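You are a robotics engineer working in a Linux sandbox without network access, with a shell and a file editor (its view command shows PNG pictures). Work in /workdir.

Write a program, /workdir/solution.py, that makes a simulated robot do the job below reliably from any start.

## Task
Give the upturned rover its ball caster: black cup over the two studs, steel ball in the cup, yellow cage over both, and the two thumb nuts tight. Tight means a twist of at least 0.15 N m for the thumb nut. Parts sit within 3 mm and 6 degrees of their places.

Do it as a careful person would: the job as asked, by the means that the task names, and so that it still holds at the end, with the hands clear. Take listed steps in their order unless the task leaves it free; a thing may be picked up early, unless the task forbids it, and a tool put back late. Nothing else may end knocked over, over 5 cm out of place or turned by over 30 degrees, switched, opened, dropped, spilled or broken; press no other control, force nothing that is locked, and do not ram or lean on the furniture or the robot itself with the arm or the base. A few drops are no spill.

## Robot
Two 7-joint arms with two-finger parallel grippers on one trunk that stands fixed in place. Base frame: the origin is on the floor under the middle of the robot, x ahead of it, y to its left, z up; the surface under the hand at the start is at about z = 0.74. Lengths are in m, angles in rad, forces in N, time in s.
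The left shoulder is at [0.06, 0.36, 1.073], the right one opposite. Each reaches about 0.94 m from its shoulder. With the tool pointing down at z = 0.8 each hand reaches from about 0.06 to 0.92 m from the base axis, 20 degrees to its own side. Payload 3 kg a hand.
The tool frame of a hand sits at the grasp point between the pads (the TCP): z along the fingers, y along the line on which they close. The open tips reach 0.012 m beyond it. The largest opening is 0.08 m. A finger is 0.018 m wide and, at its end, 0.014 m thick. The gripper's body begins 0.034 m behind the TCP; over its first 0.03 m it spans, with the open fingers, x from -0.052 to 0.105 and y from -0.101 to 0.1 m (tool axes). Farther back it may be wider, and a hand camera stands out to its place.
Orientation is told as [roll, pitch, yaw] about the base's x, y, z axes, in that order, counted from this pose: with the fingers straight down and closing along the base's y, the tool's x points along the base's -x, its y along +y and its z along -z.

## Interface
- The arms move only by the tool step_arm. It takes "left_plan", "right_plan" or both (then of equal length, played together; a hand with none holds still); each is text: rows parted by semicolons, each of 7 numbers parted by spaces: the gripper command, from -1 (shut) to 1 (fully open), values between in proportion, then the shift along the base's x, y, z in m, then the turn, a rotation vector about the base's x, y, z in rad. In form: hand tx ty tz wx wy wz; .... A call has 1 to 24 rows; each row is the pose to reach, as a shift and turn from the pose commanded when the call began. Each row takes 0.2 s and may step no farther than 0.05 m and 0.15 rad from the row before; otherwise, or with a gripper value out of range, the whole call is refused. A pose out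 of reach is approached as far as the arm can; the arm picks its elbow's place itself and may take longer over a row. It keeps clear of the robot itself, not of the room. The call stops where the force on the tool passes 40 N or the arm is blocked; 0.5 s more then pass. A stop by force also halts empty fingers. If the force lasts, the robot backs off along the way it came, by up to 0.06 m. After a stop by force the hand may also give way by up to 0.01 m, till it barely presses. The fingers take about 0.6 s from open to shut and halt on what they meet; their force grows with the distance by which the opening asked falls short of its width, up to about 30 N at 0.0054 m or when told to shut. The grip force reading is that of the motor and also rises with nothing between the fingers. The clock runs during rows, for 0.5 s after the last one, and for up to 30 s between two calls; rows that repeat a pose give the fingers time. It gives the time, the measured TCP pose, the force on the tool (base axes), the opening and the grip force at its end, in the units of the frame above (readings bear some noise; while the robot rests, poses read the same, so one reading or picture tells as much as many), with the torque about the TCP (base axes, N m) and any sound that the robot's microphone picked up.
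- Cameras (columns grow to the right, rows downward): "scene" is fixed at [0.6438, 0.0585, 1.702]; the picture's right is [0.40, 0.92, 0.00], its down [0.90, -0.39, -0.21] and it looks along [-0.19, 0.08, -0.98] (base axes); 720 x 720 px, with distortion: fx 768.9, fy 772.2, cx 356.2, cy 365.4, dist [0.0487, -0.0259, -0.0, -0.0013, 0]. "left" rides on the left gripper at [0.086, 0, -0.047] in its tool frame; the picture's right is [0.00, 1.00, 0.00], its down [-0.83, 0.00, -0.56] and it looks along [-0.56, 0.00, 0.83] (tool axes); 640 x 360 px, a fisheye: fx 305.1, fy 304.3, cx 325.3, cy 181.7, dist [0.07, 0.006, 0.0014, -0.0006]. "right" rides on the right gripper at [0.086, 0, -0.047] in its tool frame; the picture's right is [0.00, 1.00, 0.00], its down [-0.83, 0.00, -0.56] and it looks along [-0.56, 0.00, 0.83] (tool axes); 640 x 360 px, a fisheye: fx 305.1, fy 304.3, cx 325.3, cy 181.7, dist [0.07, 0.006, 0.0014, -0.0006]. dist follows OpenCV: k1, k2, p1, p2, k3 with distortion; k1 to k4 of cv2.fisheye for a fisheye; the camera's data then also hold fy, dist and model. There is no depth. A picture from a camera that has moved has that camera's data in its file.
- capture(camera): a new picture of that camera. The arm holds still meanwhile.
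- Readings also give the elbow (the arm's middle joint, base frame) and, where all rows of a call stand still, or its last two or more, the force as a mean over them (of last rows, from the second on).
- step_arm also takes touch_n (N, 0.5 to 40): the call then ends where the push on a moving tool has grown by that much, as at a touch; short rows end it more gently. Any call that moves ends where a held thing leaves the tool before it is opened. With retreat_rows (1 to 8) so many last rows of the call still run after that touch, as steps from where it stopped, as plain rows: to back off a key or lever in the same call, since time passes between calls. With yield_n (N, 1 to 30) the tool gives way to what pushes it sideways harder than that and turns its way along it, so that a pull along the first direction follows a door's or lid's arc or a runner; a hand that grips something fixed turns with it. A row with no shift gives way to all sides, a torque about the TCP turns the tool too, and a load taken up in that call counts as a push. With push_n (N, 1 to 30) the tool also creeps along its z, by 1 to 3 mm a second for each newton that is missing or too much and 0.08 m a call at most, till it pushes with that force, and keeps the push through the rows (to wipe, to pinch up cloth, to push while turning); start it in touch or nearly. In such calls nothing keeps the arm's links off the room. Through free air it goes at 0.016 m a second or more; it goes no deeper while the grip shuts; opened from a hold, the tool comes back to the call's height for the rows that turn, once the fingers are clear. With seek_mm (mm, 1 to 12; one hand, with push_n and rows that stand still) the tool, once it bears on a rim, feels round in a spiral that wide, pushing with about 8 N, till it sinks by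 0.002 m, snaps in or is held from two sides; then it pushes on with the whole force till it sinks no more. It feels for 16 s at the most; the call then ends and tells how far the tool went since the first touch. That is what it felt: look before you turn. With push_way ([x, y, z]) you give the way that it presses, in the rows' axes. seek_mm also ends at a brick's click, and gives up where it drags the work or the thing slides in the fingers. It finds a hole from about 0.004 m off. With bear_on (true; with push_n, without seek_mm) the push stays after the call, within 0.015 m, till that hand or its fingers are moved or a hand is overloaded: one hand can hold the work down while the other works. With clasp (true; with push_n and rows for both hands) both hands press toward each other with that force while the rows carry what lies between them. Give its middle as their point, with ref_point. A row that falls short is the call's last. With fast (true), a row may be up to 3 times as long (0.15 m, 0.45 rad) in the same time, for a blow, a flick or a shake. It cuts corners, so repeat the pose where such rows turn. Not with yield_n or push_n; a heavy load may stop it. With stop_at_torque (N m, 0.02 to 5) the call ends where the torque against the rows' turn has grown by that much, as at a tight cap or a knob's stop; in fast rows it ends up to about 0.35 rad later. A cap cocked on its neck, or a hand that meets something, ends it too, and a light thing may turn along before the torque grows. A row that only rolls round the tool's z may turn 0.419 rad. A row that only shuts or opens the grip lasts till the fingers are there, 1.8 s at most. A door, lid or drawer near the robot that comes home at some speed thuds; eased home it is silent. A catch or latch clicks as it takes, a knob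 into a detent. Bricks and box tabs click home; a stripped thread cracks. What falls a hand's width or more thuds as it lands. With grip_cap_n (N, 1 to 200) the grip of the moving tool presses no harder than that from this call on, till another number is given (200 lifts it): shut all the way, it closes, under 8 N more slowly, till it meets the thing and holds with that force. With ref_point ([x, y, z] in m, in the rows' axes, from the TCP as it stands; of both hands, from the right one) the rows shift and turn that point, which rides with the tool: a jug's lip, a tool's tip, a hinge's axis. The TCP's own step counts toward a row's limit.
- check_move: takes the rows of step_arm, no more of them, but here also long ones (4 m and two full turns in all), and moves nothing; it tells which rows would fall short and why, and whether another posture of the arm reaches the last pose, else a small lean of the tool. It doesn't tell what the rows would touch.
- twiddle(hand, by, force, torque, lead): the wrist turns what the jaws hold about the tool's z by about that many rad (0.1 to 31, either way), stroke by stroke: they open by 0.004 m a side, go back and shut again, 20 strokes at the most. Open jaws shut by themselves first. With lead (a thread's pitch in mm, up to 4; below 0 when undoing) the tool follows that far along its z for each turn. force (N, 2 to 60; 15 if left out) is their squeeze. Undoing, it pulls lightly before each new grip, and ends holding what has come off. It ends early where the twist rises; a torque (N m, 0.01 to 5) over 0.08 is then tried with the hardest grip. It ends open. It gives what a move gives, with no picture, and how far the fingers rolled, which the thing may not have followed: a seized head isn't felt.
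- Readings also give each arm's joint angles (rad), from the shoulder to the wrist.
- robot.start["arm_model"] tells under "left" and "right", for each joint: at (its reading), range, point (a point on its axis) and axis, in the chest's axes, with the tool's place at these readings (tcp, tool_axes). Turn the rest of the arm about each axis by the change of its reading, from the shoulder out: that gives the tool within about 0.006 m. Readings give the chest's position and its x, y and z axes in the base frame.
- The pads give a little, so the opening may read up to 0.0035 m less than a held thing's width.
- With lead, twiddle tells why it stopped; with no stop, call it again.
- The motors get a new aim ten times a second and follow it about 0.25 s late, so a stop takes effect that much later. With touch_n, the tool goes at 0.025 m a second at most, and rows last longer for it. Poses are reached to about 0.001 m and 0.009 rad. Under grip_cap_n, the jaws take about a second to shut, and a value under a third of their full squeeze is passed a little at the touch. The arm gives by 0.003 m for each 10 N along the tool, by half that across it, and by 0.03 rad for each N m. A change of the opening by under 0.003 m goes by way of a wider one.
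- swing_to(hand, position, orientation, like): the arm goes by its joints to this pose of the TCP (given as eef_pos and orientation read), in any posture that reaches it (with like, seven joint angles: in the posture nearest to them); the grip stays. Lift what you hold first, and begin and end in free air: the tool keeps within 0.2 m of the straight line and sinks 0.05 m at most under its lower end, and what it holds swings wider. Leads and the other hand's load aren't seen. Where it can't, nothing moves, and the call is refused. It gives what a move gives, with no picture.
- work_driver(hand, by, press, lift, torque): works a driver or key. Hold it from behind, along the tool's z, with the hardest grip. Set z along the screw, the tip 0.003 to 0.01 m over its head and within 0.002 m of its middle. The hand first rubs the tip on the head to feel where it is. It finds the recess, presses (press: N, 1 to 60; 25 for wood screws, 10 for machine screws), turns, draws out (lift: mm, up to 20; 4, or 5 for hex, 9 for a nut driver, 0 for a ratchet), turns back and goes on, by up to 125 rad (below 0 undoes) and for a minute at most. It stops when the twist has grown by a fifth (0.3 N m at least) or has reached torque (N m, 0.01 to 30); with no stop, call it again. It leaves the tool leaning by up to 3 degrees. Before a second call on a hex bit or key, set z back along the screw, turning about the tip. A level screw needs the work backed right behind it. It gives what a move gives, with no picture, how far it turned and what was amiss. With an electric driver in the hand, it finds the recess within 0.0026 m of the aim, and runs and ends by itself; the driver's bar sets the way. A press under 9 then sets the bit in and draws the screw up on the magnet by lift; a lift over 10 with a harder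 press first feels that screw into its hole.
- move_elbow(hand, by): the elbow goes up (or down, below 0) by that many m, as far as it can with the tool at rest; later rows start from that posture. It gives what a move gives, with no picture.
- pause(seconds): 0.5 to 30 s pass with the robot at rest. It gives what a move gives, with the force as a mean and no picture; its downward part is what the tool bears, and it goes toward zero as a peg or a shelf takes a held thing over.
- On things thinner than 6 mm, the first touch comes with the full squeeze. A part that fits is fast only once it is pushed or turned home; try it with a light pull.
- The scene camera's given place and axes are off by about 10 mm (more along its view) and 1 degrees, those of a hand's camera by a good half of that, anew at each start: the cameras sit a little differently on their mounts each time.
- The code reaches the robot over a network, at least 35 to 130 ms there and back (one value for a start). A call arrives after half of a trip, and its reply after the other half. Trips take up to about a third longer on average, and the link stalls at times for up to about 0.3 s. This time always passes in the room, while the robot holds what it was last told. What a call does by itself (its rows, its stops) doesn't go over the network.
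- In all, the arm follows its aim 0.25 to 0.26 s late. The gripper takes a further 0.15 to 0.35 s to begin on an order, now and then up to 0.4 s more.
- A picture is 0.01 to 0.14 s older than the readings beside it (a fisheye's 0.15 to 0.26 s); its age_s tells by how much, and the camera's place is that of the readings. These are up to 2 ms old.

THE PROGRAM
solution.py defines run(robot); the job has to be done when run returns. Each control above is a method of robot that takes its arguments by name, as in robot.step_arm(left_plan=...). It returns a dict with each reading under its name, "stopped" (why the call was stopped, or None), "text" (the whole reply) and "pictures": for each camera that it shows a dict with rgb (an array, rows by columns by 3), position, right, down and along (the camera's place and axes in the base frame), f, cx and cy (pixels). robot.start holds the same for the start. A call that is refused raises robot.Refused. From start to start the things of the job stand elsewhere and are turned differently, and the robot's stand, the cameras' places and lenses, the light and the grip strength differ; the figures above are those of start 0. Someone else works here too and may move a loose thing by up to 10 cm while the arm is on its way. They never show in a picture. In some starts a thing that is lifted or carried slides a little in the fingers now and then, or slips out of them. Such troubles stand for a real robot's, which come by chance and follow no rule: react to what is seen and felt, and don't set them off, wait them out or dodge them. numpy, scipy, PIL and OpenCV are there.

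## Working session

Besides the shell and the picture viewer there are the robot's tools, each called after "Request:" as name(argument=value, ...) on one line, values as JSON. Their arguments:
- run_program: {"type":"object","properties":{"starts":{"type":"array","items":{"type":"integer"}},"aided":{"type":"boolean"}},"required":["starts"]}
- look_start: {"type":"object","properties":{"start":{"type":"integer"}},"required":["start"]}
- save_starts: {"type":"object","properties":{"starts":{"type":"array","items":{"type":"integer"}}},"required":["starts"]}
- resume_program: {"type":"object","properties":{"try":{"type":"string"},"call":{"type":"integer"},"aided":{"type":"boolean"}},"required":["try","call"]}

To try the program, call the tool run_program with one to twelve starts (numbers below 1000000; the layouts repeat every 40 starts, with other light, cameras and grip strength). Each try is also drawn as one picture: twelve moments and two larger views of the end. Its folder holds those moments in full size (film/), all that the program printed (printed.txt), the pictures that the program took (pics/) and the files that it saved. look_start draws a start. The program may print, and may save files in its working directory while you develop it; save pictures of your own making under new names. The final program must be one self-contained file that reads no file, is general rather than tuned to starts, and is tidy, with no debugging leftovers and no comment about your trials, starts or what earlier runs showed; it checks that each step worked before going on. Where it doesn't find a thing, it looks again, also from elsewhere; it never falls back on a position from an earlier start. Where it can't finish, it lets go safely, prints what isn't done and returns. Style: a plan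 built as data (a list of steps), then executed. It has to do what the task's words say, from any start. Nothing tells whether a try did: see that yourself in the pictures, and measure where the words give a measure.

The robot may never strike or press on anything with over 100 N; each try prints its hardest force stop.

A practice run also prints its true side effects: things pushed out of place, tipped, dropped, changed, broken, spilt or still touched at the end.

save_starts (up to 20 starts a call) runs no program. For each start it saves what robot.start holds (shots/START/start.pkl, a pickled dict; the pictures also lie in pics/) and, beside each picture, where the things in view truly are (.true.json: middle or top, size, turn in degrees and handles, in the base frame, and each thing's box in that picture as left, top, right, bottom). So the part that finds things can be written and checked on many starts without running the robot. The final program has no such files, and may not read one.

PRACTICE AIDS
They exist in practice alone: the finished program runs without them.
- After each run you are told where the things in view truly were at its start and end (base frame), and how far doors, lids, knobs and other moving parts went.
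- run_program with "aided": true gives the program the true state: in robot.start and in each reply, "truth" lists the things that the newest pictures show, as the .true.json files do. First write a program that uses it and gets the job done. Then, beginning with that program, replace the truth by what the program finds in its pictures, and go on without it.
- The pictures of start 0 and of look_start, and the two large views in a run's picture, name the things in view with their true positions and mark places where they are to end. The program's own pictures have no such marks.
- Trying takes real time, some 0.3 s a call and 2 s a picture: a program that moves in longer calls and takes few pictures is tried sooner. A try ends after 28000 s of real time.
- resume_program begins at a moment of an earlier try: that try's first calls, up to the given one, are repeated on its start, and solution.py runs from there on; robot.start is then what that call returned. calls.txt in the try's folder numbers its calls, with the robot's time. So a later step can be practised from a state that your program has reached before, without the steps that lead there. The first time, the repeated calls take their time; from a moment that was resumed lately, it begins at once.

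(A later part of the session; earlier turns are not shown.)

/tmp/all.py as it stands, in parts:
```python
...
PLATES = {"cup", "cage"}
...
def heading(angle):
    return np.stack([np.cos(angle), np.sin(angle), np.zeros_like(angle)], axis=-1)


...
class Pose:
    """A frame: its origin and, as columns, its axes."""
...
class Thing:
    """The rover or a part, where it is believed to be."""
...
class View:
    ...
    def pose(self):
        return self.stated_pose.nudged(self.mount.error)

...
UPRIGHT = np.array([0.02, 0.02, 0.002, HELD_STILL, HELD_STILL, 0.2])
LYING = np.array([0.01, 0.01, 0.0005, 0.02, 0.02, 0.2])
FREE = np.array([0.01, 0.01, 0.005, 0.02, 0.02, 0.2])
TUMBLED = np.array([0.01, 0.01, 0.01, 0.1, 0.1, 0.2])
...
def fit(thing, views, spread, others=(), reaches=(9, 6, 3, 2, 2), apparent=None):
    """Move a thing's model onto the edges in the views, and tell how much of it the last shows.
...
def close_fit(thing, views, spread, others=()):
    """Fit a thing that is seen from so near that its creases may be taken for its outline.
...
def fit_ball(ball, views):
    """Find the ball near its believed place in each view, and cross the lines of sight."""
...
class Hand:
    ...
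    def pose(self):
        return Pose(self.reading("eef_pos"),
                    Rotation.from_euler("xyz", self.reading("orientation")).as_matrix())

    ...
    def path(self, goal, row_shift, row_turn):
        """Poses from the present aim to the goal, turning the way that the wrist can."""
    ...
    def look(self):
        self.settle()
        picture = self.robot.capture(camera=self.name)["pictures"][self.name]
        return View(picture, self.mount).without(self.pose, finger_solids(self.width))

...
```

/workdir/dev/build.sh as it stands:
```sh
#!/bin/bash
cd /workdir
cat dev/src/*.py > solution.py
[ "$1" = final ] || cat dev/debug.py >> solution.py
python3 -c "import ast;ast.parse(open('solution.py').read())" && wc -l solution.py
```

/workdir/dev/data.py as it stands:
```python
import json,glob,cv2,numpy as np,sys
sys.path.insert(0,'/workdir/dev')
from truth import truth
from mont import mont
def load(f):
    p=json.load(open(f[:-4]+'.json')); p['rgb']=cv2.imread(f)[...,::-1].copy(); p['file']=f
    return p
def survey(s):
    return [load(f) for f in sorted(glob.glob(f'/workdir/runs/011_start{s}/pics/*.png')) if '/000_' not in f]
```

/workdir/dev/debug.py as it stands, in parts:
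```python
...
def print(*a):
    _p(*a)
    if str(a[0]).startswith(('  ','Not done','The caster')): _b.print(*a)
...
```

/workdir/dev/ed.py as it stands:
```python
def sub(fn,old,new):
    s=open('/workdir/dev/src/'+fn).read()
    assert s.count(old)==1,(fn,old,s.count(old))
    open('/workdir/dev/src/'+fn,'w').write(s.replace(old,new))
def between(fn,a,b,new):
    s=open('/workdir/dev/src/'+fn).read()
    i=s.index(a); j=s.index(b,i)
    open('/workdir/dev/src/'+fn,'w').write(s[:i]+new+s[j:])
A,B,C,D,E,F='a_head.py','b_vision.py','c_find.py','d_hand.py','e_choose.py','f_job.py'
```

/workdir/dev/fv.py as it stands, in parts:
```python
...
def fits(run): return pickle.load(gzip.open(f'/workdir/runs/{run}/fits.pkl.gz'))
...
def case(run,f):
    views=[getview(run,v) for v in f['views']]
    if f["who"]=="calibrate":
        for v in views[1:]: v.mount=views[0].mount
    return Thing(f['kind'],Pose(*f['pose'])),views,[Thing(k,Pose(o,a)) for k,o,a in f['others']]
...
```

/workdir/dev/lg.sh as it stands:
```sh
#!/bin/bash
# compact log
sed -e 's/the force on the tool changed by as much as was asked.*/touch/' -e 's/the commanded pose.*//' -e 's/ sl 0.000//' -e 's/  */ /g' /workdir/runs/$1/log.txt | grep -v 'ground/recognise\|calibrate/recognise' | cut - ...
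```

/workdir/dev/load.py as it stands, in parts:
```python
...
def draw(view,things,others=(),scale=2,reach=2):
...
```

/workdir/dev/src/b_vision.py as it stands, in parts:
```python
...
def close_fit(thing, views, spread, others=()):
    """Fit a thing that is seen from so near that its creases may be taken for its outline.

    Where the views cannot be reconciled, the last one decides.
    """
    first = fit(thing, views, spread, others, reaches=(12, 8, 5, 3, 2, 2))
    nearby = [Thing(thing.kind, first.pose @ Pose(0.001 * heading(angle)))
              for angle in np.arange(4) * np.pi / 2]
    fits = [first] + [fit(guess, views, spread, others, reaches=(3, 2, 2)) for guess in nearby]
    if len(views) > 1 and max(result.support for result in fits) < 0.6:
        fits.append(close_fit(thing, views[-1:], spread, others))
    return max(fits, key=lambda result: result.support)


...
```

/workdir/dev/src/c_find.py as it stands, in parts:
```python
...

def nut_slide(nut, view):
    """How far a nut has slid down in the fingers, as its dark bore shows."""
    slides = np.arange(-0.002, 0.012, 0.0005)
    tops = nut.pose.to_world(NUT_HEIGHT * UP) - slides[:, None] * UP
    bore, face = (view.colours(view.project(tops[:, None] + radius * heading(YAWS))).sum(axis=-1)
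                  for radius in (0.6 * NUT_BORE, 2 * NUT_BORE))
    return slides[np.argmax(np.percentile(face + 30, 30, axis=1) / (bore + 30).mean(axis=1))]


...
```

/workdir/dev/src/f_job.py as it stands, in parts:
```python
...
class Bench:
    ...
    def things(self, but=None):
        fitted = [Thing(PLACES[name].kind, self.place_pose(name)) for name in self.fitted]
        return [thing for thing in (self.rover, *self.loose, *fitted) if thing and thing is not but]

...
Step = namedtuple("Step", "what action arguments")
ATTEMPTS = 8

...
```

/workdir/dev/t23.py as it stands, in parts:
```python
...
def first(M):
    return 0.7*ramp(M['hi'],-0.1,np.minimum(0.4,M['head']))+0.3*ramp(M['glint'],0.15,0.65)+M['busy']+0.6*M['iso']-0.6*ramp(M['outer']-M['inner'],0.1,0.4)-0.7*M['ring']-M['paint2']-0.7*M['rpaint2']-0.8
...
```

```bash
cd /workdir && dev/lg.sh 045_start177 190 | sed -n '/put the cage/,$p' | head -90
```

```text
put the cage over both
 fit recognise/recognise cage ['187l'] sup 1.00 at [0.6226 0.2784 0.7445] yaw 1.518 moved [-0.3 0.2 2. ]
 fit recognise/recognise nut ['187l'] sup 0.83 at [0.6418 0.0613 0.7395] yaw -0.000 moved [ 0.7 -3.1 -3. ]
 fit recognise/recognise nut ['187l'] sup 0.89 at [ 0.7161 -0.0042 0.7398] yaw -0.000 moved [ 1.5 -3.9 -2.7]
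 grasp #121 cage left cost 5.7 crowd 0.0 yaw -0.05 lean -0.00 direct False
 set down at [0.6309 0.1869 0.7655]
 fit fetch/pick cage ['187l', '199l'] sup 0.88 at [0.6227 0.2787 0.7448] yaw 1.517 moved [0.1 0.3 0.3]
 the cage slipped out
 fit trim_rover/rover_in rover ['217r'] sup 0.94 at [ 0.6367 -0.2053 0.79 ] yaw -1.324 moved [-0.2 -0. 0. ]
 fit fell_into_place/shows_in_place cage ['217r'] sup 0.36 at [ 0.6366 -0.2063 0.7952] yaw -1.336 sl 0.026 moved [-0.2 -0.9 -0.9]
 fit recognise/recognise rover ['220r'] sup 0.88 at [ 0.6369 -0.2056 0.79 ] yaw -1.323 moved [0.3 0.7 0. ]
 fit recognise/recognise cage ['229l'] sup 1.00 at [0.6244 0.2818 0.7443] yaw 1.510 moved [-0.5 -0.2 1.8]
 fit tilted/fit_propped cage ['229l'] sup 1.00 at [0.6243 0.2818 0.7444] yaw 1.510 sl 0.001 moved [-0.5 -0.2 1.9]
 fit tilted/fit_on_edge cage ['229l'] sup 0.53 at [0.6073 0.2758 0.7633] yaw 1.522 sl 1.758 moved [-17.6 -6.2 20.8]
 fit recognise/recognise nut ['229l'] sup 0.87 at [0.6419 0.0617 0.7396] yaw -0.000 moved [ 0.7 -2.6 -2.9]
 grasp #149 cage left cost 5.7 crowd 0.0 yaw -0.06 lean 0.00 direct False
 set down at [ 0.5903 -0.0126 0.7655]
 fit close_fit/close_fit cage ['241l'] sup 0.46 at [0.6284 0.2804 0.7413] yaw 1.499 sl 0.073 moved [ 4.1 -1.4 -3. ]
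 fit fetch/pick cage ['229l', '241l'] sup 0.46 at [0.6284 0.2804 0.7413] yaw 1.499 sl 0.073 moved [ 4.1 -1.4 -3. ]
 the cage is not where it was
 fit trim_rover/rover_in rover ['252r'] sup 0.95 at [ 0.6367 -0.2051 0.79 ] yaw -1.325 moved [-0.1 0.5 -0. ]
 fit fell_into_place/shows_in_place cage ['252r'] sup 0.43 at [ 0.6373 -0.2059 0.7945] yaw -1.324 sl 0.010 moved [ 0.5 -0.8 -1.6]
 fit recognise/recognise rover ['254r'] sup 0.86 at [ 0.6366 -0.2058 0.79 ] yaw -1.322 moved [0.2 0.5 0. ]
 fit recognise/recognise cage ['265r'] sup 0.23 at [ 0.9508 -0.2218 0.7451] yaw 0.017 moved [-0.9 2. 2.6]
 fit tilted/fit_propped cage ['265r'] sup 0.45 at [ 0.9195 -0.2272 0.7614] yaw -0.043 sl 0.410 moved [-32.2 -3.4 18.9]
 fit tilted/fit_on_edge cage ['265r'] sup 0.00 at [ 0.8797 -0.2318 0.7632] yaw 2.942 sl 1.571 moved [-72. -8. 20.7]
 fit recognise/recognise cage ['265r'] sup 0.31 at [ 0.9999 -0.1745 0.7408] yaw -1.559 moved [ 1.8 -2.6 -1.7]
 fit tilted/fit_propped cage ['265r'] sup 0.43 at [ 1.0016 -0.1727 0.7422] yaw -1.390 sl 0.216 moved [ 3.5 -0.8 -0.3]
 fit tilted/fit_on_edge cage ['265r'] sup 0.49 at [ 0.9613 -0.1794 0.7863] yaw -1.538 sl 1.914 moved [-36.9 -7.5 43.8]
 fit recognise/recognise cage ['265r'] sup 0.22 at [ 0.8821 -0.1958 0.745 ] yaw -1.082 moved [-5.6 -0.6 2.5]
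 fit tilted/fit_propped cage ['265r'] sup 0.31 at [ 0.875 -0.1898 0.7486] yaw -1.532 sl 0.538 moved [-12.7 5.4 6.1]
 fit tilted/fit_on_edge cage ['265r'] sup 0.00 at [ 0.8877 -0.2071 0.7632] yaw -0.942 sl 1.571 moved [ 0. -12. 20.7]
 fit recognise/recognise cage ['272r'] sup 0.33 at [ 0.9563 -0.0616 0.7432] yaw -0.004 moved [ 4.1 -2.2 0.7]
 fit tilted/fit_propped cage ['272r'] sup 0.32 at [ 0.9217 -0.068 0.7581] yaw -0.116 sl 0.256 moved [-30.5 -8.6 15.6]
 fit tilted/fit_on_edge cage ['272r'] sup 0.00 at [ 0.8783 -0.0614 0.7632] yaw 0.000 sl 1.571 moved [-74. -2. 20.7]
 fit recognise/recognise cage ['272r'] sup 0.26 at [ 1.0072 -0.1048 0.7399] yaw 1.592 moved [ 4.7 1.2 -2.6]
 fit tilted/fit_propped cage ['272r'] sup 0.44 at [ 0.96 -0.1249 0.78 ] yaw 1.632 sl 0.218 moved [-42.5 -18.9 37.5]
 fit tilted/fit_on_edge cage ['272r'] sup 0.00 at [ 0.9686 -0.132 0.7632] yaw -1.571 sl 1.571 moved [-34. -26. 20.7]
 fit recognise/recognise cage ['272r'] sup 0.32 at [ 1.0074 -0.1922 0.7396] yaw 1.553 moved [ 4.4 -2.2 -2.9]
 fit tilted/fit_propped cage ['272r'] sup 0.42 at [ 0.9415 -0.1692 0.7959] yaw 1.623 sl 0.273 moved [-61.5 20.8 53.4]
 fit tilted/fit_on_edge cage ['272r'] sup 0.27 at [ 0.8559 -0.0665 0.7971] yaw -1.791 sl 0.949 moved [-147.1 123.5 54.6]
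 fit recognise/recognise cage ['277r'] sup 0.24 at [ 1.0058 -0.0976 0.7395] yaw 1.619 moved [ 5.1 2.2 -3. ]
 fit tilted/fit_propped cage ['277r'] sup 0.41 at [ 0.9666 -0.1247 0.7749] yaw 1.653 sl 0.237 moved [-34. -25. 32.4]
 fit tilted/fit_on_edge cage ['277r'] sup 0.00 at [ 0.8786 -0.2197 0.7632] yaw -1.471 sl 1.571 moved [-122. -120. 20.7]
 fit recognise/recognise cage ['277r'] sup 0.29 at [ 1.0049 -0.1854 0.7405] yaw 1.532 moved [ 3.6 -2.2 -2. ]
 fit tilted/fit_propped cage ['277r'] sup 0.41 at [ 0.9691 -0.1773 0.7729] yaw 1.554 sl 0.219 moved [-32.2 5.8 30.4]
 fit tilted/fit_on_edge cage ['277r'] sup 0.00 at [ 0.9693 -0.1752 0.7632] yaw -1.571 sl 1.571 moved [-32. 8. 20.7]
 fit recognise/recognise cage ['277r'] sup 0.36 at [ 0.9538 -0.0566 0.7438] yaw -0.015 moved [ 3.9 -3.7 1.3]
 fit tilted/fit_propped cage ['277r'] sup 0.40 at [ 0.9319 -0.051 0.7542] yaw -0.247 sl 0.764 moved [-17.9 1.9 11.7]
 fit tilted/fit_on_edge cage ['277r'] sup 0.00 at [ 0.8798 -0.0609 0.7632] yaw 0.100 sl 1.571 moved [-70. -8. 20.7]
 fit recognise/recognise cage ['297r'] sup 0.30 at [ 0.9973 -0.1759 0.7434] yaw 1.587 moved [-1.4 -3.3 0.9]
 fit tilted/fit_propped cage ['297r'] sup 0.42 at [ 0.9649 -0.1783 0.7771] yaw 1.667 sl 0.287 moved [-33.8 -5.7 34.6]
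 fit tilted/fit_on_edge cage ['297r'] sup 0.51 at [ 0.9618 -0.179 0.7854] yaw -1.527 sl 1.913 moved [-36.9 -6.3 42.9]
 fit recognise/recognise cage ['297r'] sup 0.37 at [ 0.9581 -0.2214 0.74 ] yaw -3.129 moved [ 5.2 2.6 -2.5]
 fit tilted/fit_propped cage ['297r'] sup 0.43 at [ 0.9628 -0.2217 0.7433] yaw -3.117 sl 0.134 moved [9.9 2.2 0.8]
 fit tilted/fit_on_edge cage ['297r'] sup 0.00 at [ 0.8829 -0.234 0.7632] yaw 3.042 sl 1.571 moved [-70. -10. 20.7]
 fit recognise/recognise cage ['297r'] sup 0.23 at [ 0.8925 -0.1995 0.7406] yaw 2.201 moved [ 3.4 -2. -1.9]
 fit tilted/fit_propped cage ['297r'] sup 0.27 at [ 0.8776 -0.2036 0.7527] yaw 2.383 sl 0.669 moved [-11.4 -6.1 10.2]
 fit tilted/fit_on_edge cage ['297r'] sup 0.00 at [ 0.8871 -0.2056 0.7632] yaw -0.864 sl 1.571 moved [-2. -8. 20.7]
 fit recognise/recognise cage ['301r'] sup 0.27 at [ 0.9995 -0.1845 0.7435] yaw 1.579 moved [-1.8 -1.6 1. ]
 fit tilted/fit_propped cage ['301r'] sup 0.45 at [ 0.9736 -0.1791 0.7687] yaw 1.579 sl 0.202 moved [-27.6 3.8 26.2]
 fit tilted/fit_on_edge cage ['301r'] sup 0.44 at [ 0.9506 -0.1744 0.7947] yaw -1.634 sl 1.957 moved [-50.7 8.4 52.2]
 fit recognise/recognise cage ['301r'] sup 0.26 at [ 0.9517 -0.2281 0.7457] yaw 0.014 moved [-1.3 2.9 3.2]
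 fit tilted/fit_propped cage ['301r'] sup 0.37 at [ 0.9278 -0.2247 0.7667] yaw -0.004 sl 0.084 moved [-25.1 6.4 24.2]
 fit tilted/fit_on_edge cage ['301r'] sup 0.00 at [ 0.881 -0.239 0.7632] yaw 3.142 sl 1.571 moved [-72. -8. 20.7]
 fit recognise/recognise cage ['301r'] sup 0.26 at [ 0.9986 -0.1004 0.7438] yaw 1.570 moved [-2.1 -1.4 1.3]
 fit tilted/fit_propped cage ['301r'] sup 0.36 at [ 0.9727 -0.122 0.7693] yaw 1.696 sl 0.232 moved [-28. -23. 26.8]
 fit tilted/fit_on_edge cage ['301r'] sup 0.00 at [ 0.8807 -0.219 0.7632] yaw -1.571 sl 1.571 moved [-120. -120. 20.7]
 fit recognise/recognise cage ['307r'] sup 0.33 at [ 0.9578 -0.0614 0.7417] yaw -3.136 moved [ 4. -1.1 -0.8]
 fit tilted/fit_propped cage ['307r'] sup 0.36 at [ 0.9236 -0.0674 0.7555] yaw 3.027 sl 0.267 moved [-30.2 -7.1 13. ]
 fit tilted/fit_on_edge cage ['307r'] sup 0.00 at [ 0.8958 -0.0603 0.7632] yaw -0.000 sl 1.571 moved [-58. 0. 20.7]
 fit recognise/recognise cage ['307r'] sup 0.18 at [ 0.8917 -0.088 0.7448] yaw 0.894 moved [-0.8 3.2 2.3]
 fit tilted/fit_propped cage ['307r'] sup 0.33 at [ 0.8729 -0.0948 0.7656] yaw 0.877 sl 0.858 moved [-19.6 -3.6 23.1]
 fit tilted/fit_on_edge cage ['307r'] sup 0.00 at [ 0.8905 -0.0892 0.7632] yaw -2.278 sl 1.571 moved [-2. 2. 20.7]
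 fit recognise/recognise cage ['307r'] sup 0.28 at [ 1.0065 -0.1063 0.7399] yaw 1.604 moved [ 4. 2.5 -2.6]
 fit tilted/fit_propped cage ['307r'] sup 0.43 at [ 0.9689 -0.1208 0.7721] yaw 1.612 sl 0.184 moved [-33.6 -12. 29.6]
 fit tilted/fit_on_edge cage ['307r'] sup 0.00 at [ 0.8726 -0.2368 0.7632] yaw -1.371 sl 1.571 moved [-130. -128. 20.7]
 fit recognise/recognise cage ['329r'] sup 0.36 at [ 0.9555 -0.0597 0.7435] yaw -0.010 moved [ 4.7 -3.4 1. ]
 fit tilted/fit_propped cage ['329r'] sup 0.35 at [ 0.9429 -0.0633 0.7522] yaw -0.010 sl 0.092 moved [-7.9 -7.1 9.7]
 fit tilted/fit_on_edge cage ['329r'] sup 0.00 at [ 0.8808 -0.0622 0.7632] yaw 0.000 sl 1.571 moved [-70. -6. 20.7]
 fit recognise/recognise cage ['329r'] sup 0.27 at [ 1.0048 -0.1017 0.7402] yaw 1.623 moved [ 3.5 2.3 -2.3]
 fit tilted/fit_propped cage ['329r'] sup 0.40 at [ 0.9749 -0.1194 0.7672] yaw 1.665 sl 0.197 moved [-26.4 -15.4 24.7]
 fit tilted/fit_on_edge cage ['329r'] sup 0.00 at [ 0.9693 -0.134 0.7632] yaw -1.571 sl 1.571 moved [-32. -30. 20.7]
 fit recognise/recognise cage ['329r'] sup 0.29 at [ 1.0051 -0.1887 0.7408] yaw 1.537 moved [ 3.3 -1.9 -1.7]
 fit tilted/fit_propped cage ['329r'] sup 0.43 at [ 0.9787 -0.1806 0.7638] yaw 1.568 sl 0.174 moved [-23.1 6.2 21.3]
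 fit tilted/fit_on_edge cage ['329r'] sup 0.00 at [ 0.8718 -0.0568 0.7632] yaw 1.571 sl 1.571 moved [-130. 130. 20.7]
 fit recognise/recognise cage ['361r'] sup 0.32 at [ 0.9987 -0.1754 0.742 ] yaw 1.587 moved [-0.1 -3.2 -0.5]
 fit tilted/fit_propped cage ['361r'] sup 0.43 at [ 0.9882 -0.1752 0.7551] yaw 1.741 sl 0.246 moved [-10.5 -3.1 12.6]
 fit tilted/fit_on_edge cage ['361r'] sup 0.48 at [ 0.9538 -0.1795 0.7929] yaw -1.564 sl 1.940 moved [-45. -7.4 50.4]
 fit recognise/recognise cage ['361r'] sup 0.27 at [ 0.9575 -0.2211 0.7404] yaw -3.110 moved [ 4.2 2.8 -2.1]
```

View /workdir/runs/045_start177/film.png

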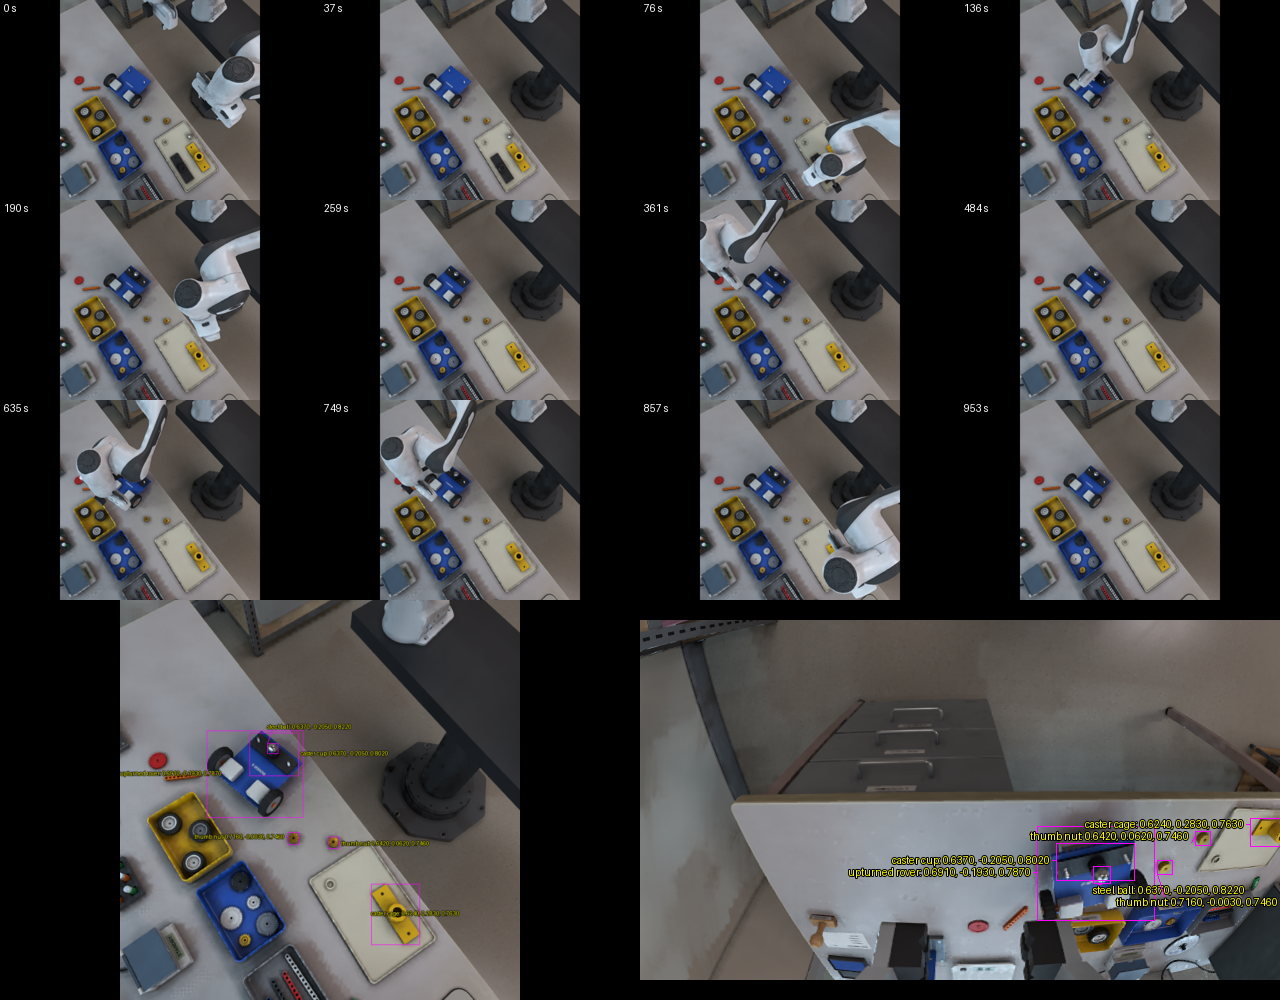

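```bash
cd /workdir && dev/lg.sh 045_start177 190 | grep -v "tilted/\|recognise/recognise cage .* sup 0.[0-4]" | sed -n '/put the cage/,$p' | head -70; cat dev/load.py dev/fv.py
```

```text
put the cage over both
 fit recognise/recognise cage ['187l'] sup 1.00 at [0.6226 0.2784 0.7445] yaw 1.518 moved [-0.3 0.2 2. ]
 fit recognise/recognise nut ['187l'] sup 0.83 at [0.6418 0.0613 0.7395] yaw -0.000 moved [ 0.7 -3.1 -3. ]
 fit recognise/recognise nut ['187l'] sup 0.89 at [ 0.7161 -0.0042 0.7398] yaw -0.000 moved [ 1.5 -3.9 -2.7]
 grasp #121 cage left cost 5.7 crowd 0.0 yaw -0.05 lean -0.00 direct False
 set down at [0.6309 0.1869 0.7655]
 fit fetch/pick cage ['187l', '199l'] sup 0.88 at [0.6227 0.2787 0.7448] yaw 1.517 moved [0.1 0.3 0.3]
 the cage slipped out
 fit trim_rover/rover_in rover ['217r'] sup 0.94 at [ 0.6367 -0.2053 0.79 ] yaw -1.324 moved [-0.2 -0. 0. ]
 fit fell_into_place/shows_in_place cage ['217r'] sup 0.36 at [ 0.6366 -0.2063 0.7952] yaw -1.336 sl 0.026 moved [-0.2 -0.9 -0.9]
 fit recognise/recognise rover ['220r'] sup 0.88 at [ 0.6369 -0.2056 0.79 ] yaw -1.323 moved [0.3 0.7 0. ]
 fit recognise/recognise cage ['229l'] sup 1.00 at [0.6244 0.2818 0.7443] yaw 1.510 moved [-0.5 -0.2 1.8]
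 fit recognise/recognise nut ['229l'] sup 0.87 at [0.6419 0.0617 0.7396] yaw -0.000 moved [ 0.7 -2.6 -2.9]
 grasp #149 cage left cost 5.7 crowd 0.0 yaw -0.06 lean 0.00 direct False
 set down at [ 0.5903 -0.0126 0.7655]
 fit close_fit/close_fit cage ['241l'] sup 0.46 at [0.6284 0.2804 0.7413] yaw 1.499 sl 0.073 moved [ 4.1 -1.4 -3. ]
 fit fetch/pick cage ['229l', '241l'] sup 0.46 at [0.6284 0.2804 0.7413] yaw 1.499 sl 0.073 moved [ 4.1 -1.4 -3. ]
 the cage is not where it was
 fit trim_rover/rover_in rover ['252r'] sup 0.95 at [ 0.6367 -0.2051 0.79 ] yaw -1.325 moved [-0.1 0.5 -0. ]
 fit fell_into_place/shows_in_place cage ['252r'] sup 0.43 at [ 0.6373 -0.2059 0.7945] yaw -1.324 sl 0.010 moved [ 0.5 -0.8 -1.6]
 fit recognise/recognise rover ['254r'] sup 0.86 at [ 0.6366 -0.2058 0.79 ] yaw -1.322 moved [0.2 0.5 0. ]
 no cage is to be seen
 fit trim_rover/rover_in rover ['441r'] sup 0.94 at [ 0.6369 -0.2052 0.79 ] yaw -1.325 moved [0.3 0.6 0. ]
 fit fell_into_place/shows_in_place cage ['441r'] sup 0.40 at [ 0.6367 -0.2057 0.7951] yaw -1.339 sl 0.045 moved [-0.2 -0.5 -1. ]
 fit recognise/recognise rover ['443r'] sup 0.88 at [ 0.6368 -0.2056 0.79 ] yaw -1.321 moved [0.2 0.8 0. ]
 fit recognise/recognise cage ['453l'] sup 1.00 at [0.6244 0.2819 0.7446] yaw 1.511 moved [-0.6 -0.1 2.1]
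 fit recognise/recognise nut ['453l'] sup 0.86 at [0.642 0.0614 0.7398] yaw -0.000 moved [ 0.8 -2.4 -2.7]
 grasp #264 cage left cost 5.7 crowd 0.0 yaw -0.06 lean -0.00 direct False
 set down at [0.6304 0.1875 0.7655]
 fit close_fit/close_fit cage ['466l'] sup 0.42 at [0.628 0.283 0.7419] yaw 1.511 sl 0.081 moved [ 3.6 1.1 -2.7]
 fit fetch/pick cage ['453l', '466l'] sup 0.42 at [0.628 0.283 0.7419] yaw 1.511 sl 0.081 moved [ 3.6 1.1 -2.7]
 the cage is not where it was
 fit trim_rover/rover_in rover ['477r'] sup 0.94 at [ 0.6368 -0.2053 0.79 ] yaw -1.324 moved [-0. 0.3 0. ]
 fit fell_into_place/shows_in_place cage ['477r'] sup 0.37 at [ 0.6364 -0.2056 0.7953] yaw -1.341 sl 0.051 moved [-0.4 -0.3 -0.8]
 fit recognise/recognise rover ['479r'] sup 0.88 at [ 0.637 -0.2057 0.79 ] yaw -1.323 moved [0.2 0.8 0. ]
 no cage is to be seen
 fit trim_rover/rover_in rover ['666r'] sup 0.91 at [ 0.637 -0.2053 0.79 ] yaw -1.323 moved [-0. 0.4 0. ]
 fit fell_into_place/shows_in_place cage ['666r'] sup 0.56 at [ 0.6374 -0.2053 0.7942] yaw -1.324 sl 0.035 moved [ 0.4 -0. -1.9]
 fit recognise/recognise rover ['669r'] sup 0.89 at [ 0.6368 -0.2056 0.79 ] yaw -1.323 moved [0.2 0.8 0. ]
 fit recognise/recognise cage ['678l'] sup 1.00 at [0.6244 0.282 0.7443] yaw 1.510 moved [-0.6 -0.1 1.8]
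 fit recognise/recognise nut ['678l'] sup 0.86 at [0.6421 0.0614 0.7394] yaw -0.000 moved [ 0.8 -2.9 -3.1]
 grasp #377 cage left cost 5.7 crowd 0.0 yaw -0.06 lean 0.00 direct False
 set down at [0.6303 0.1875 0.7655]
 fit close_fit/close_fit cage ['690l'] sup 0.45 at [0.6286 0.2828 0.7416] yaw 1.530 sl 0.075 moved [ 4.1 0.8 -2.7]
 fit fetch/pick cage ['678l', '690l'] sup 0.45 at [0.6286 0.2828 0.7416] yaw 1.530 sl 0.075 moved [ 4.1 0.8 -2.7]
 the cage is not where it was
 fit trim_rover/rover_in rover ['701r'] sup 0.92 at [ 0.637 -0.2052 0.79 ] yaw -1.325 moved [0.2 0.4 0. ]
 fit fell_into_place/shows_in_place cage ['701r'] sup 0.54 at [ 0.6372 -0.2052 0.794 ] yaw -1.323 sl 0.030 moved [ 0.2 -0. -2.1]
 fit recognise/recognise rover ['703r'] sup 0.85 at [ 0.6368 -0.2057 0.79 ] yaw -1.322 moved [0.3 0.8 0. ]
 fit fetch/rover_in rover ['750r'] sup 0.91 at [ 0.6379 -0.2057 0.79 ] yaw -1.324 moved [1.1 0.1 0. ]
 fit recognise/recognise nut ['750r'] sup 1.00 at [ 0.7161 -0.004 0.7408] yaw -0.000 moved [-0. 1.2 -1.7]
 no hand can bring the cage to the rover
 fit trim_rover/rover_in rover ['758r'] sup 0.92 at [ 0.6369 -0.2051 0.79 ] yaw -1.325 moved [0.1 0.7 0. ]
 fit fell_into_place/shows_in_place cage ['758r'] sup 0.49 at [ 0.6373 -0.2054 0.7947] yaw -1.322 sl 0.038 moved [ 0.5 -0.3 -1.4]
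 fit recognise/recognise rover ['766r'] sup 0.88 at [ 0.637 -0.2056 0.79 ] yaw -1.324 moved [0.2 0.7 0. ]
 no cage is to be seen
== #513 t=944.0
let go
== #515 t=949.0
leave the rover where it stood
== #515 t=949.0
take the hands away
Not done: put the cage over both; put the first nut on its stud; tighten the first nut; put the second nut on its stud; tighten the second nut
end 516 952.8
import sys,glob
sys.path.insert(0,'/workdir/dev')
from data import *
import pickle,time
for f in sorted(glob.glob('/workdir/dev/src/*.py')): exec(compile(open(f).read(),f,'exec'))
np.set_printoptions(precision=4,suppress=True,linewidth=200)
def draw(view,things,others=(),scale=2,reach=2):
    im=cv2.resize(view.rgb[...,::-1].astype(np.uint8),None,fx=scale,fy=scale,interpolation=cv2.INTER_CUBIC)
    im[cv2.resize(view.usable,None,fx=scale,fy=scale,interpolation=cv2.INTER_NEAREST)==0]//=2
    for t in things:
        eye=view.pose.origin; m=outlines_of(t.kind,t.pose.to_local(eye)); X=t.pose.to_world(m.points)
        u=view.project(X); ok=view.shows(u)&in_sight(X,eye,[t,*others])
        e=find_edges(t,view,others,reach)
        for q in u[ok]: cv2.circle(im,tuple(np.rint((q+.5)*scale-.5).astype(int).tolist()),1,(0,0,255),-1)
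        for q in e.pixels: im[int(round((q[1]+.5)*scale-.5)),int(round((q[0]+.5)*scale-.5))]=(0,255,0)
    return im
from load import *
import gzip
def fits(run): return pickle.load(gzip.open(f'/workdir/runs/{run}/fits.pkl.gz'))
def getview(run,v):
    tag,pos,err,bits=v
    cam={'l':'left','r':'right','s':'scene'}[tag[-1]]
    L=sorted(f for f in glob.glob(f'/workdir/runs/{run}/pics/*_{cam}.json') )
    d=[np.linalg.norm(np.array(json.load(open(f))['position'])-pos) for f in L]
    best=(0,load(L[int(np.argmin(d))][:-5]+'.png'))
    m=Mount(); m.error=err.copy(); m.calibrated=True
    V=View(best[1],m); V.usable=np.unpackbits(bits)[:V.usable.size].reshape(V.usable.shape)
    return V
def case(run,f):
    views=[getview(run,v) for v in f['views']]
    if f["who"]=="calibrate":
        for v in views[1:]: v.mount=views[0].mount
    return Thing(f['kind'],Pose(*f['pose'])),views,[Thing(k,Pose(o,a)) for k,o,a in f['others']]
def truepose(f):
    def tp(t):
        p=Pose.turned(t['centre'],np.radians(t.get('yaw',0)))
        return Pose(at_height(p.to_world([0,-.056,0]),.79) if f['kind']=='rover' else at_height(p.origin,t['foot_top_z'][0]),p.axes)
    return min(map(tp,f['truth']),key=lambda p:np.linalg.norm(p.origin-f['pose'][0])) if f['truth'] else None
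def crop(view,thing,others=(),half=60,scale=4,over=True):
    im=draw(view,[thing] if over else [],others,scale)
    c=view.project(thing.position+0.01*UP)*scale
    M=np.float32([[1,0,half*scale-c[0]],[0,1,half*scale-c[1]]])
    return cv2.warpAffine(im,M,(2*half*scale,2*half*scale))
```

```bash
cd /workdir/dev && cat > t31.py <<'E'
from fv import *
run='045_start177'
ims=[]
for f in fits(run):
    if f['who']=='pick' and f['kind']=='cage':
        t,views,others=case(run,f)
        for name,sp in (('UP',UPRIGHT),('LYING',LYING),('FREE',FREE),('TUMB',TUMBLED)):
            r=close_fit(t,views,sp,others)
            print([v[0] for v in f['views']],name,f'{r.support:.2f}',r.pose.origin,f'{r.pose.slant:.3f}')
            if name in('UP','TUMB') and len(ims)<4: ims.append(draw(views[-1],[Thing('cage',r.pose)],others,1))
cv2.imwrite('/tmp/a.png',np.vstack([np.hstack(ims[:2]),np.hstack(ims[2:])]))
E
python t31.py
```

```text
['187l', '199l'] UP 0.88 [0.6227 0.2787 0.7448] 0.000
['187l', '199l'] LYING 0.40 [0.6258 0.2775 0.7429] 0.086
['187l', '199l'] FREE 0.47 [0.6271 0.2774 0.7411] 0.067
['187l', '199l'] TUMB 0.49 [0.6272 0.2773 0.741 ] 0.064
['229l', '241l'] UP 0.97 [0.6244 0.282  0.7446] 0.000
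['229l', '241l'] LYING 0.41 [0.6279 0.2829 0.7422] 0.086
['229l', '241l'] FREE 0.44 [0.6285 0.2804 0.7412] 0.074
['229l', '241l'] TUMB 0.46 [0.6284 0.2804 0.7413] 0.073
['453l', '466l'] UP 0.96 [0.6245 0.282  0.7444] 0.000
['453l', '466l'] LYING 0.40 [0.6272 0.2829 0.743 ] 0.096
['453l', '466l'] FREE 0.48 [0.6287 0.2804 0.7407] 0.071
['453l', '466l'] TUMB 0.42 [0.628  0.283  0.7419] 0.081
['678l', '690l'] UP 0.91 [0.6245 0.282  0.7448] 0.000
['678l', '690l'] LYING 0.43 [0.628  0.2827 0.7423] 0.083
['678l', '690l'] FREE 0.46 [0.6289 0.2829 0.7412] 0.071
['678l', '690l'] TUMB 0.45 [0.6286 0.2828 0.7416] 0.075
```

View /tmp/a.png

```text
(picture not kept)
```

```bash
cd /workdir/dev && grep -n "def pick" -A 28 src/f_job.py | sed -n 8,22p; grep -n "doubt\|mirages" src/*.py; ls ../runs | tail -3; ../dev/lg.sh 045_start187 190 2>/dev/null | head -0; cd ..; dev/lg.sh 045_start187 190 | sed -n '/put the cage/,/put the first/p' | head -50
```

```text
254-    hand.move(Pose(at_height(above.origin, max(TRAVEL_Z, above.origin[2] + 0.025)), above.axes))
255-    if hand.feel(above):
256-        raise Blocked(f"the hand touched something on its way down to the {part.kind}", pose)
257-
258-    views = [first_view, hand.look()]
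259-    spread = TUMBLED if part.kind in PLATES and part.kind in bench.strayed else UPRIGHT
260-    result = (fit_ball(part, views) if part.kind == "ball"
261-              else close_fit(part, views, spread, bench.things(but=part)))
262-    if (result.support < LEAST_SUPPORT[part.kind]
263-            or flat_distance(result.pose.origin, part.position) > 0.008):
264-        raise Setback(f"the {part.kind} is not where it was")
265-    pose = result.pose @ part.pose.inverse() @ pose
266-    part.pose = result.pose if part.kind in PLATES else Pose.turned(result.pose.origin, pose.yaw)
267-
268-    hand.move(pose.shifted(way_out))
src/f_job.py:38:        self.doubted = []
src/f_job.py:39:        self.mirages = []
src/f_job.py:114:        return new_sightings(kind, view, *SEARCH_AREA, self.things() + self.mirages,
src/f_job.py:121:        return recognise(thing, view, radius, self.things(but=thing) + self.mirages,
src/f_job.py:186:        self.mirages = []
src/f_job.py:189:    def doubt(self, part):
src/f_job.py:191:        if part in self.loose and (part in self.doubted or part.kind in self.strayed):
src/f_job.py:193:            self.mirages.append(part)
src/f_job.py:194:        self.doubted.append(part)
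src/f_job.py:364:            bench.doubt(part)
src/f_job.py:370:    bench.doubt(part)
045_start186
045_start187
045_start188
put the cage over both
 fit recognise/recognise cage ['218l'] sup 0.98 at [0.727 0.2282 0.7448] yaw 1.660 moved [-0.4 0.2 2.3]
 fit recognise/recognise nut ['218l'] sup 0.96 at [0.6322 0.0182 0.7403] yaw 0.000 moved [-0. -2. -2.2]
 grasp #145 cage left cost 4.0 crowd 0.0 yaw -1.48 lean 0.00 direct False
 fit recognise/recognise nut ['221l'] sup 0.85 at [0.6319 0.0186 0.7412] yaw 0.000 moved [-0. -0.1 -1.3]
 set down at [0.6311 0.2034 0.7655]
 fit fetch/pick cage ['218l', '229l'] sup 0.93 at [0.727 0.228 0.7458] yaw 1.658 moved [-0. -0.2 1. ]
 #162 t=247.6 ["stopped in row 10 (left hand): touch
 fit recognise/recognise cage ['259r'] sup 0.96 at [0.6316 0.2061 0.7387] yaw 1.571 moved [ 1.9 2.1 -3.8]
 grasp #169 cage left cost 9.5 crowd 0.0 yaw -0.26 lean -0.00 direct False
 set down at None
 fit recognise/recognise cage ['278r'] sup 0.96 at [0.6319 0.2065 0.7386] yaw 1.571 moved [ 2.4 1.8 -3.9]
 fit recognise/recognise nut ['281r'] sup 0.75 at [0.6312 0.0202 0.7415] yaw 0.000 moved [ 0.1 -0.1 -1. ]
 set down at [ 0.7452 -0.1219 0.8147]
 fit fetch/pick cage ['278r', '289r'] sup 0.78 at [0.631 0.2059 0.7396] yaw 1.570 moved [-0.9 -0.5 1.1]
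 #193 t=305.4 ["stopped in row 9 (right hand): touch
 fit recognise/recognise cage ['312r'] sup 0.96 at [ 0.7439 -0.1208 0.7905] yaw -2.827 moved [-0.3 0.1 0.5]
 fit tilted/fit_propped cage ['312r'] sup 0.96 at [ 0.7438 -0.1208 0.7906] yaw -2.828 sl 0.006 moved [-0.3 0.1 0.6]
 fit tilted/fit_on_edge cage ['312r'] sup 0.40 at [ 0.7456 -0.1344 0.8299] yaw -2.831 sl 1.875 moved [ 1.4 -13.5 39.9]
 fit fetch/rover_in rover ['312r'] sup 0.80 at [ 0.7275 -0.0714 0.79 ] yaw -2.830 moved [-1.3 0.7 0. ]
 fit recognise/recognise nut ['312r'] sup 0.78 at [0.6317 0.0194 0.742 ] yaw 0.000 moved [-1. 2.5 -0.5]
 fit fetch/pick cage ['312r', '320r'] sup 0.85 at [ 0.7444 -0.1206 0.79 ] yaw -2.828 moved [ 0.5 0.2 -0.5]
 fit measure_grip/fit_in_hand cage ['329r'] sup 0.90 at [ 0.7299 -0.0734 0.8594] yaw -2.828 sl 0.003 moved [ 0.1 0.2 -0.4]
 fit trim_rover/rover_in rover ['329r'] sup 0.87 at [ 0.7278 -0.0704 0.79 ] yaw -2.838 moved [-1. 1.7 -0. ]
 #221 t=342.4 ["stopped in row 14 (right hand): touch
 fit trim_rover/rover_in rover ['345r'] sup 0.73 at [ 0.728 -0.0708 0.79 ] yaw -2.837 moved [ 0.2 -0.4 -0. ]
 fit install/shows_in_place cage ['345r'] sup 0.51 at [ 0.7285 -0.0695 0.7956] yaw -2.832 sl 0.097 moved [ 0.5 1.3 -0.5]
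 the cage does not show in its place
 fit trim_rover/rover_in rover ['357l'] sup 0.73 at [ 0.7276 -0.0723 0.79 ] yaw -2.831 moved [-0.4 -1.5 0. ]
 fit fell_into_place/shows_in_place cage ['357l'] sup 0.95 at [ 0.7288 -0.072 0.797 ] yaw -2.833 sl 0.005 moved [1.1 0.3 0.9]
== #231 t=357.8
put the first nut on its stud
```

```bash
cd /workdir/dev && python - <<'E'
from ed import *
sub(F,'''    views = [first_view, hand.look()]
    spread = TUMBLED if part.kind in PLATES and part.kind in bench.strayed else UPRIGHT
    result = (fit_ball(part, views) if part.kind == "ball"
              else close_fit(part, views, spread, bench.things(but=part)))
''','''    result = fit_to_grasp(part, [first_view, hand.look()], bench.things(but=part),
                          part.kind in bench.strayed)
''')
sub(C,'''def nut_slide(nut, view):''','''def fit_to_grasp(part, views, others, strayed):
    """Fit a part from just above; a stray plate may also be tilted otherwise than it seemed."""
    if part.kind == "ball":
        return fit_ball(part, views)
    spreads = [UPRIGHT, TUMBLED] if strayed and part.kind in PLATES else [UPRIGHT]
    return max((close_fit(part, views, spread, others) for spread in spreads),
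               key=lambda result: result.support)


def nut_slide(nut, view):''')
sub(F,'''        if part in self.loose and (part in self.doubted or part.kind in self.strayed):''','''        if part in self.loose and part in self.doubted:''')
sub(F,'ATTEMPTS = 8','ATTEMPTS = 10')
E
cat > t32.py <<'E'
from fv import *
import os
# supports of the last-look fits over many runs, and what an extra start from the unmoved guess gives
rows=[]
for run in sorted(os.listdir('/workdir/runs')):
    if run[:3] not in ('041','042','044','045') or not os.path.exists(f'/workdir/runs/{run}/fits.pkl.gz'): continue
    for f in fits(run):
        if f['who'] in('pick',) and f['sup']<0.7:
            t,views,others=case(run,f)
            r=fit(t,views,f['spread'],others,reaches=(3,2,2))
            print(run,f['kind'],[v[0] for v in f['views']],f"{f['sup']:.2f} -> {r.support:.2f}",np.round(1000*(r.pose.origin-f['out'][0]),1),flush=True)
        if f['who']=='pick': rows.append((f['kind'],f['sup']))
for k in('cup','cage','nut'): print(k,np.percentile([s for a,s in rows if a==k],[5,10,25,50,75]))
E
timeout 560 python t32.py
```

```text
041_start144 nut ['187r', '198r'] 0.00 -> 0.00 [-0.1 -0.   0.2]
041_start147 cup ['120r', '131r'] 0.35 -> 0.11 [ 2.6  3.9 -8.3]
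041_start148 nut ['185r', '202l'] 0.61 -> 0.58 [0. 0. 0.]
041_start148 nut ['225l', '234l'] 0.05 -> 0.03 [ 3.4  0.7 -1. ]
041_start150 nut ['246r', '254r'] 0.68 -> 0.13 [ 1.1  0.7 -3. ]
042_start159 cage ['271l', '282l'] 0.19 -> 0.04 [-12.7   1.6   0.7]
042_start160 nut ['344l', '350l'] 0.68 -> 0.68 [-0. -0. -0.]
042_start161 cage ['146l', '154l'] 0.21 -> 0.08 [-8.8  0.7  2.1]
042_start164 cage ['170l', '183r'] 0.66 -> 0.63 [ 0. -0. -0.]
042_start164 nut ['553r', '562r'] 0.62 -> 0.55 [ 0.2  0.  -0.4]
042_start165 cage ['178r', '196l'] 0.69 -> 0.67 [ 0.  -0.1 -0. ]
044_start165 cage ['227r', '234r'] 0.06 -> 0.05 [-0.3  2.6 -1.9]
044_start166 nut ['527l', '542l'] 0.00 -> 0.00 [ 0. -0. -0.]
044_start166 nut ['605r', '614r'] 0.64 -> 0.64 [-0.  0.  0.]
044_start168 nut ['454l', '463l'] 0.70 -> 0.70 [-0. -0.  0.]
044_start169 cup ['101r', '112r'] 0.08 -> 0.07 [ 1.4  4.1 -4.7]
044_start169 cup ['150r', '156r'] 0.66 -> 0.67 [-0. -0.  0.]
044_start171 nut ['401l', '412l'] 0.64 -> 0.66 [-0.  -0.1 -0. ]
044_start172 cup ['130r', '139r'] 0.08 -> 0.03 [-3.9  3.2 -1.5]
044_start172 nut ['371l', '385l'] 0.64 -> 0.64 [-0.  0.  0.]
044_start173 cup ['099r', '108r'] 0.02 -> 0.00 [14.8  0.5 -0.4]
044_start173 nut ['283r', '296l'] 0.70 -> 0.12 [ 0.   0.5 -3.6]
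044_start174 cup ['127r', '136r'] 0.69 -> 0.67 [-0. -0. -0.]
044_start174 cage ['282r', '289r'] 0.00 -> 0.00 [-0.  0. -0.]
044_start175 cup ['061l', '068l'] 0.11 -> 0.08 [-1.  -3.6 -2.5]
044_start176 cup ['163r', '172r'] 0.61 -> 0.61 [ 0. -0.  0.]
044_start176 nut ['282r', '299l'] 0.66 -> 0.17 [-2.2 -0.2  0.2]
045_start177 cage ['229l', '241l'] 0.46 -> 0.96 [-4.1  1.6  3.3]
045_start177 cage ['453l', '466l'] 0.42 -> 0.96 [-3.5 -1.   2.5]
045_start177 cage ['678l', '690l'] 0.45 -> 0.90 [-4.1 -0.8  3.2]
045_start178 cage ['147l', '160r'] 0.65 -> 0.64 [-0. -0.  0.]
045_start181 cup ['059l', '066l'] 0.11 -> 0.04 [-17.3  -0.3   1.7]
045_start181 nut ['194r', '213l'] 0.64 -> 0.63 [ 0.  -0.   0.1]
045_start183 cage ['274r', '282r'] 0.01 -> 0.00 [-1.9  0.3 -0.1]
045_start183 nut ['620l', '630l'] 0.68 -> 0.67 [0. 0. 0.]
045_start184 nut ['177r', '194l'] 0.70 -> 0.70 [-0. -0. -0.]
045_start186 nut ['187r', '195r'] 0.00 -> 0.00 [-0.  -0.   0.1]
045_start188 nut ['227l', '235l'] 0.66 -> 0.66 [ 0.1 -0.  -0.1]
045_start188 nut ['469r', '478r'] 0.70 -> 0.71 [ 0.1  0.1 -0.1]
cup [0.1138 0.6822 0.7843 0.8538 0.8931]
cage [0.2045 0.5707 0.7965 0.8439 0.8848]
nut [0.6447 0.6855 0.7368 0.7763 0.8158]
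```

```bash
cd /workdir/dev && python - <<'E'
from ed import *
sub(B,'''    nearby = [Thing(thing.kind, first.pose @ Pose(0.001 * heading(angle)))
              for angle in np.arange(4) * np.pi / 2]
''','''    nearby = [thing] + [Thing(thing.kind, first.pose @ Pose(0.001 * heading(angle)))
                        for angle in np.arange(4) * np.pi / 2]
''')
E
python t31.py | head -8; cd ..; dev/build.sh
```

```text
['187l', '199l'] UP 0.88 [0.6227 0.2787 0.7448] 0.000
['187l', '199l'] LYING 0.88 [0.6227 0.2787 0.7448] 0.000
['187l', '199l'] FREE 0.88 [0.6227 0.2787 0.7448] 0.000
['187l', '199l'] TUMB 0.88 [0.6227 0.2787 0.7448] 0.000
['229l', '241l'] UP 0.97 [0.6244 0.282  0.7446] 0.000
['229l', '241l'] LYING 0.96 [0.6244 0.282  0.7446] 0.003
['229l', '241l'] FREE 0.96 [0.6244 0.282  0.7446] 0.003
['229l', '241l'] TUMB 0.96 [0.6244 0.282  0.7446] 0.003
2182 solution.py
```

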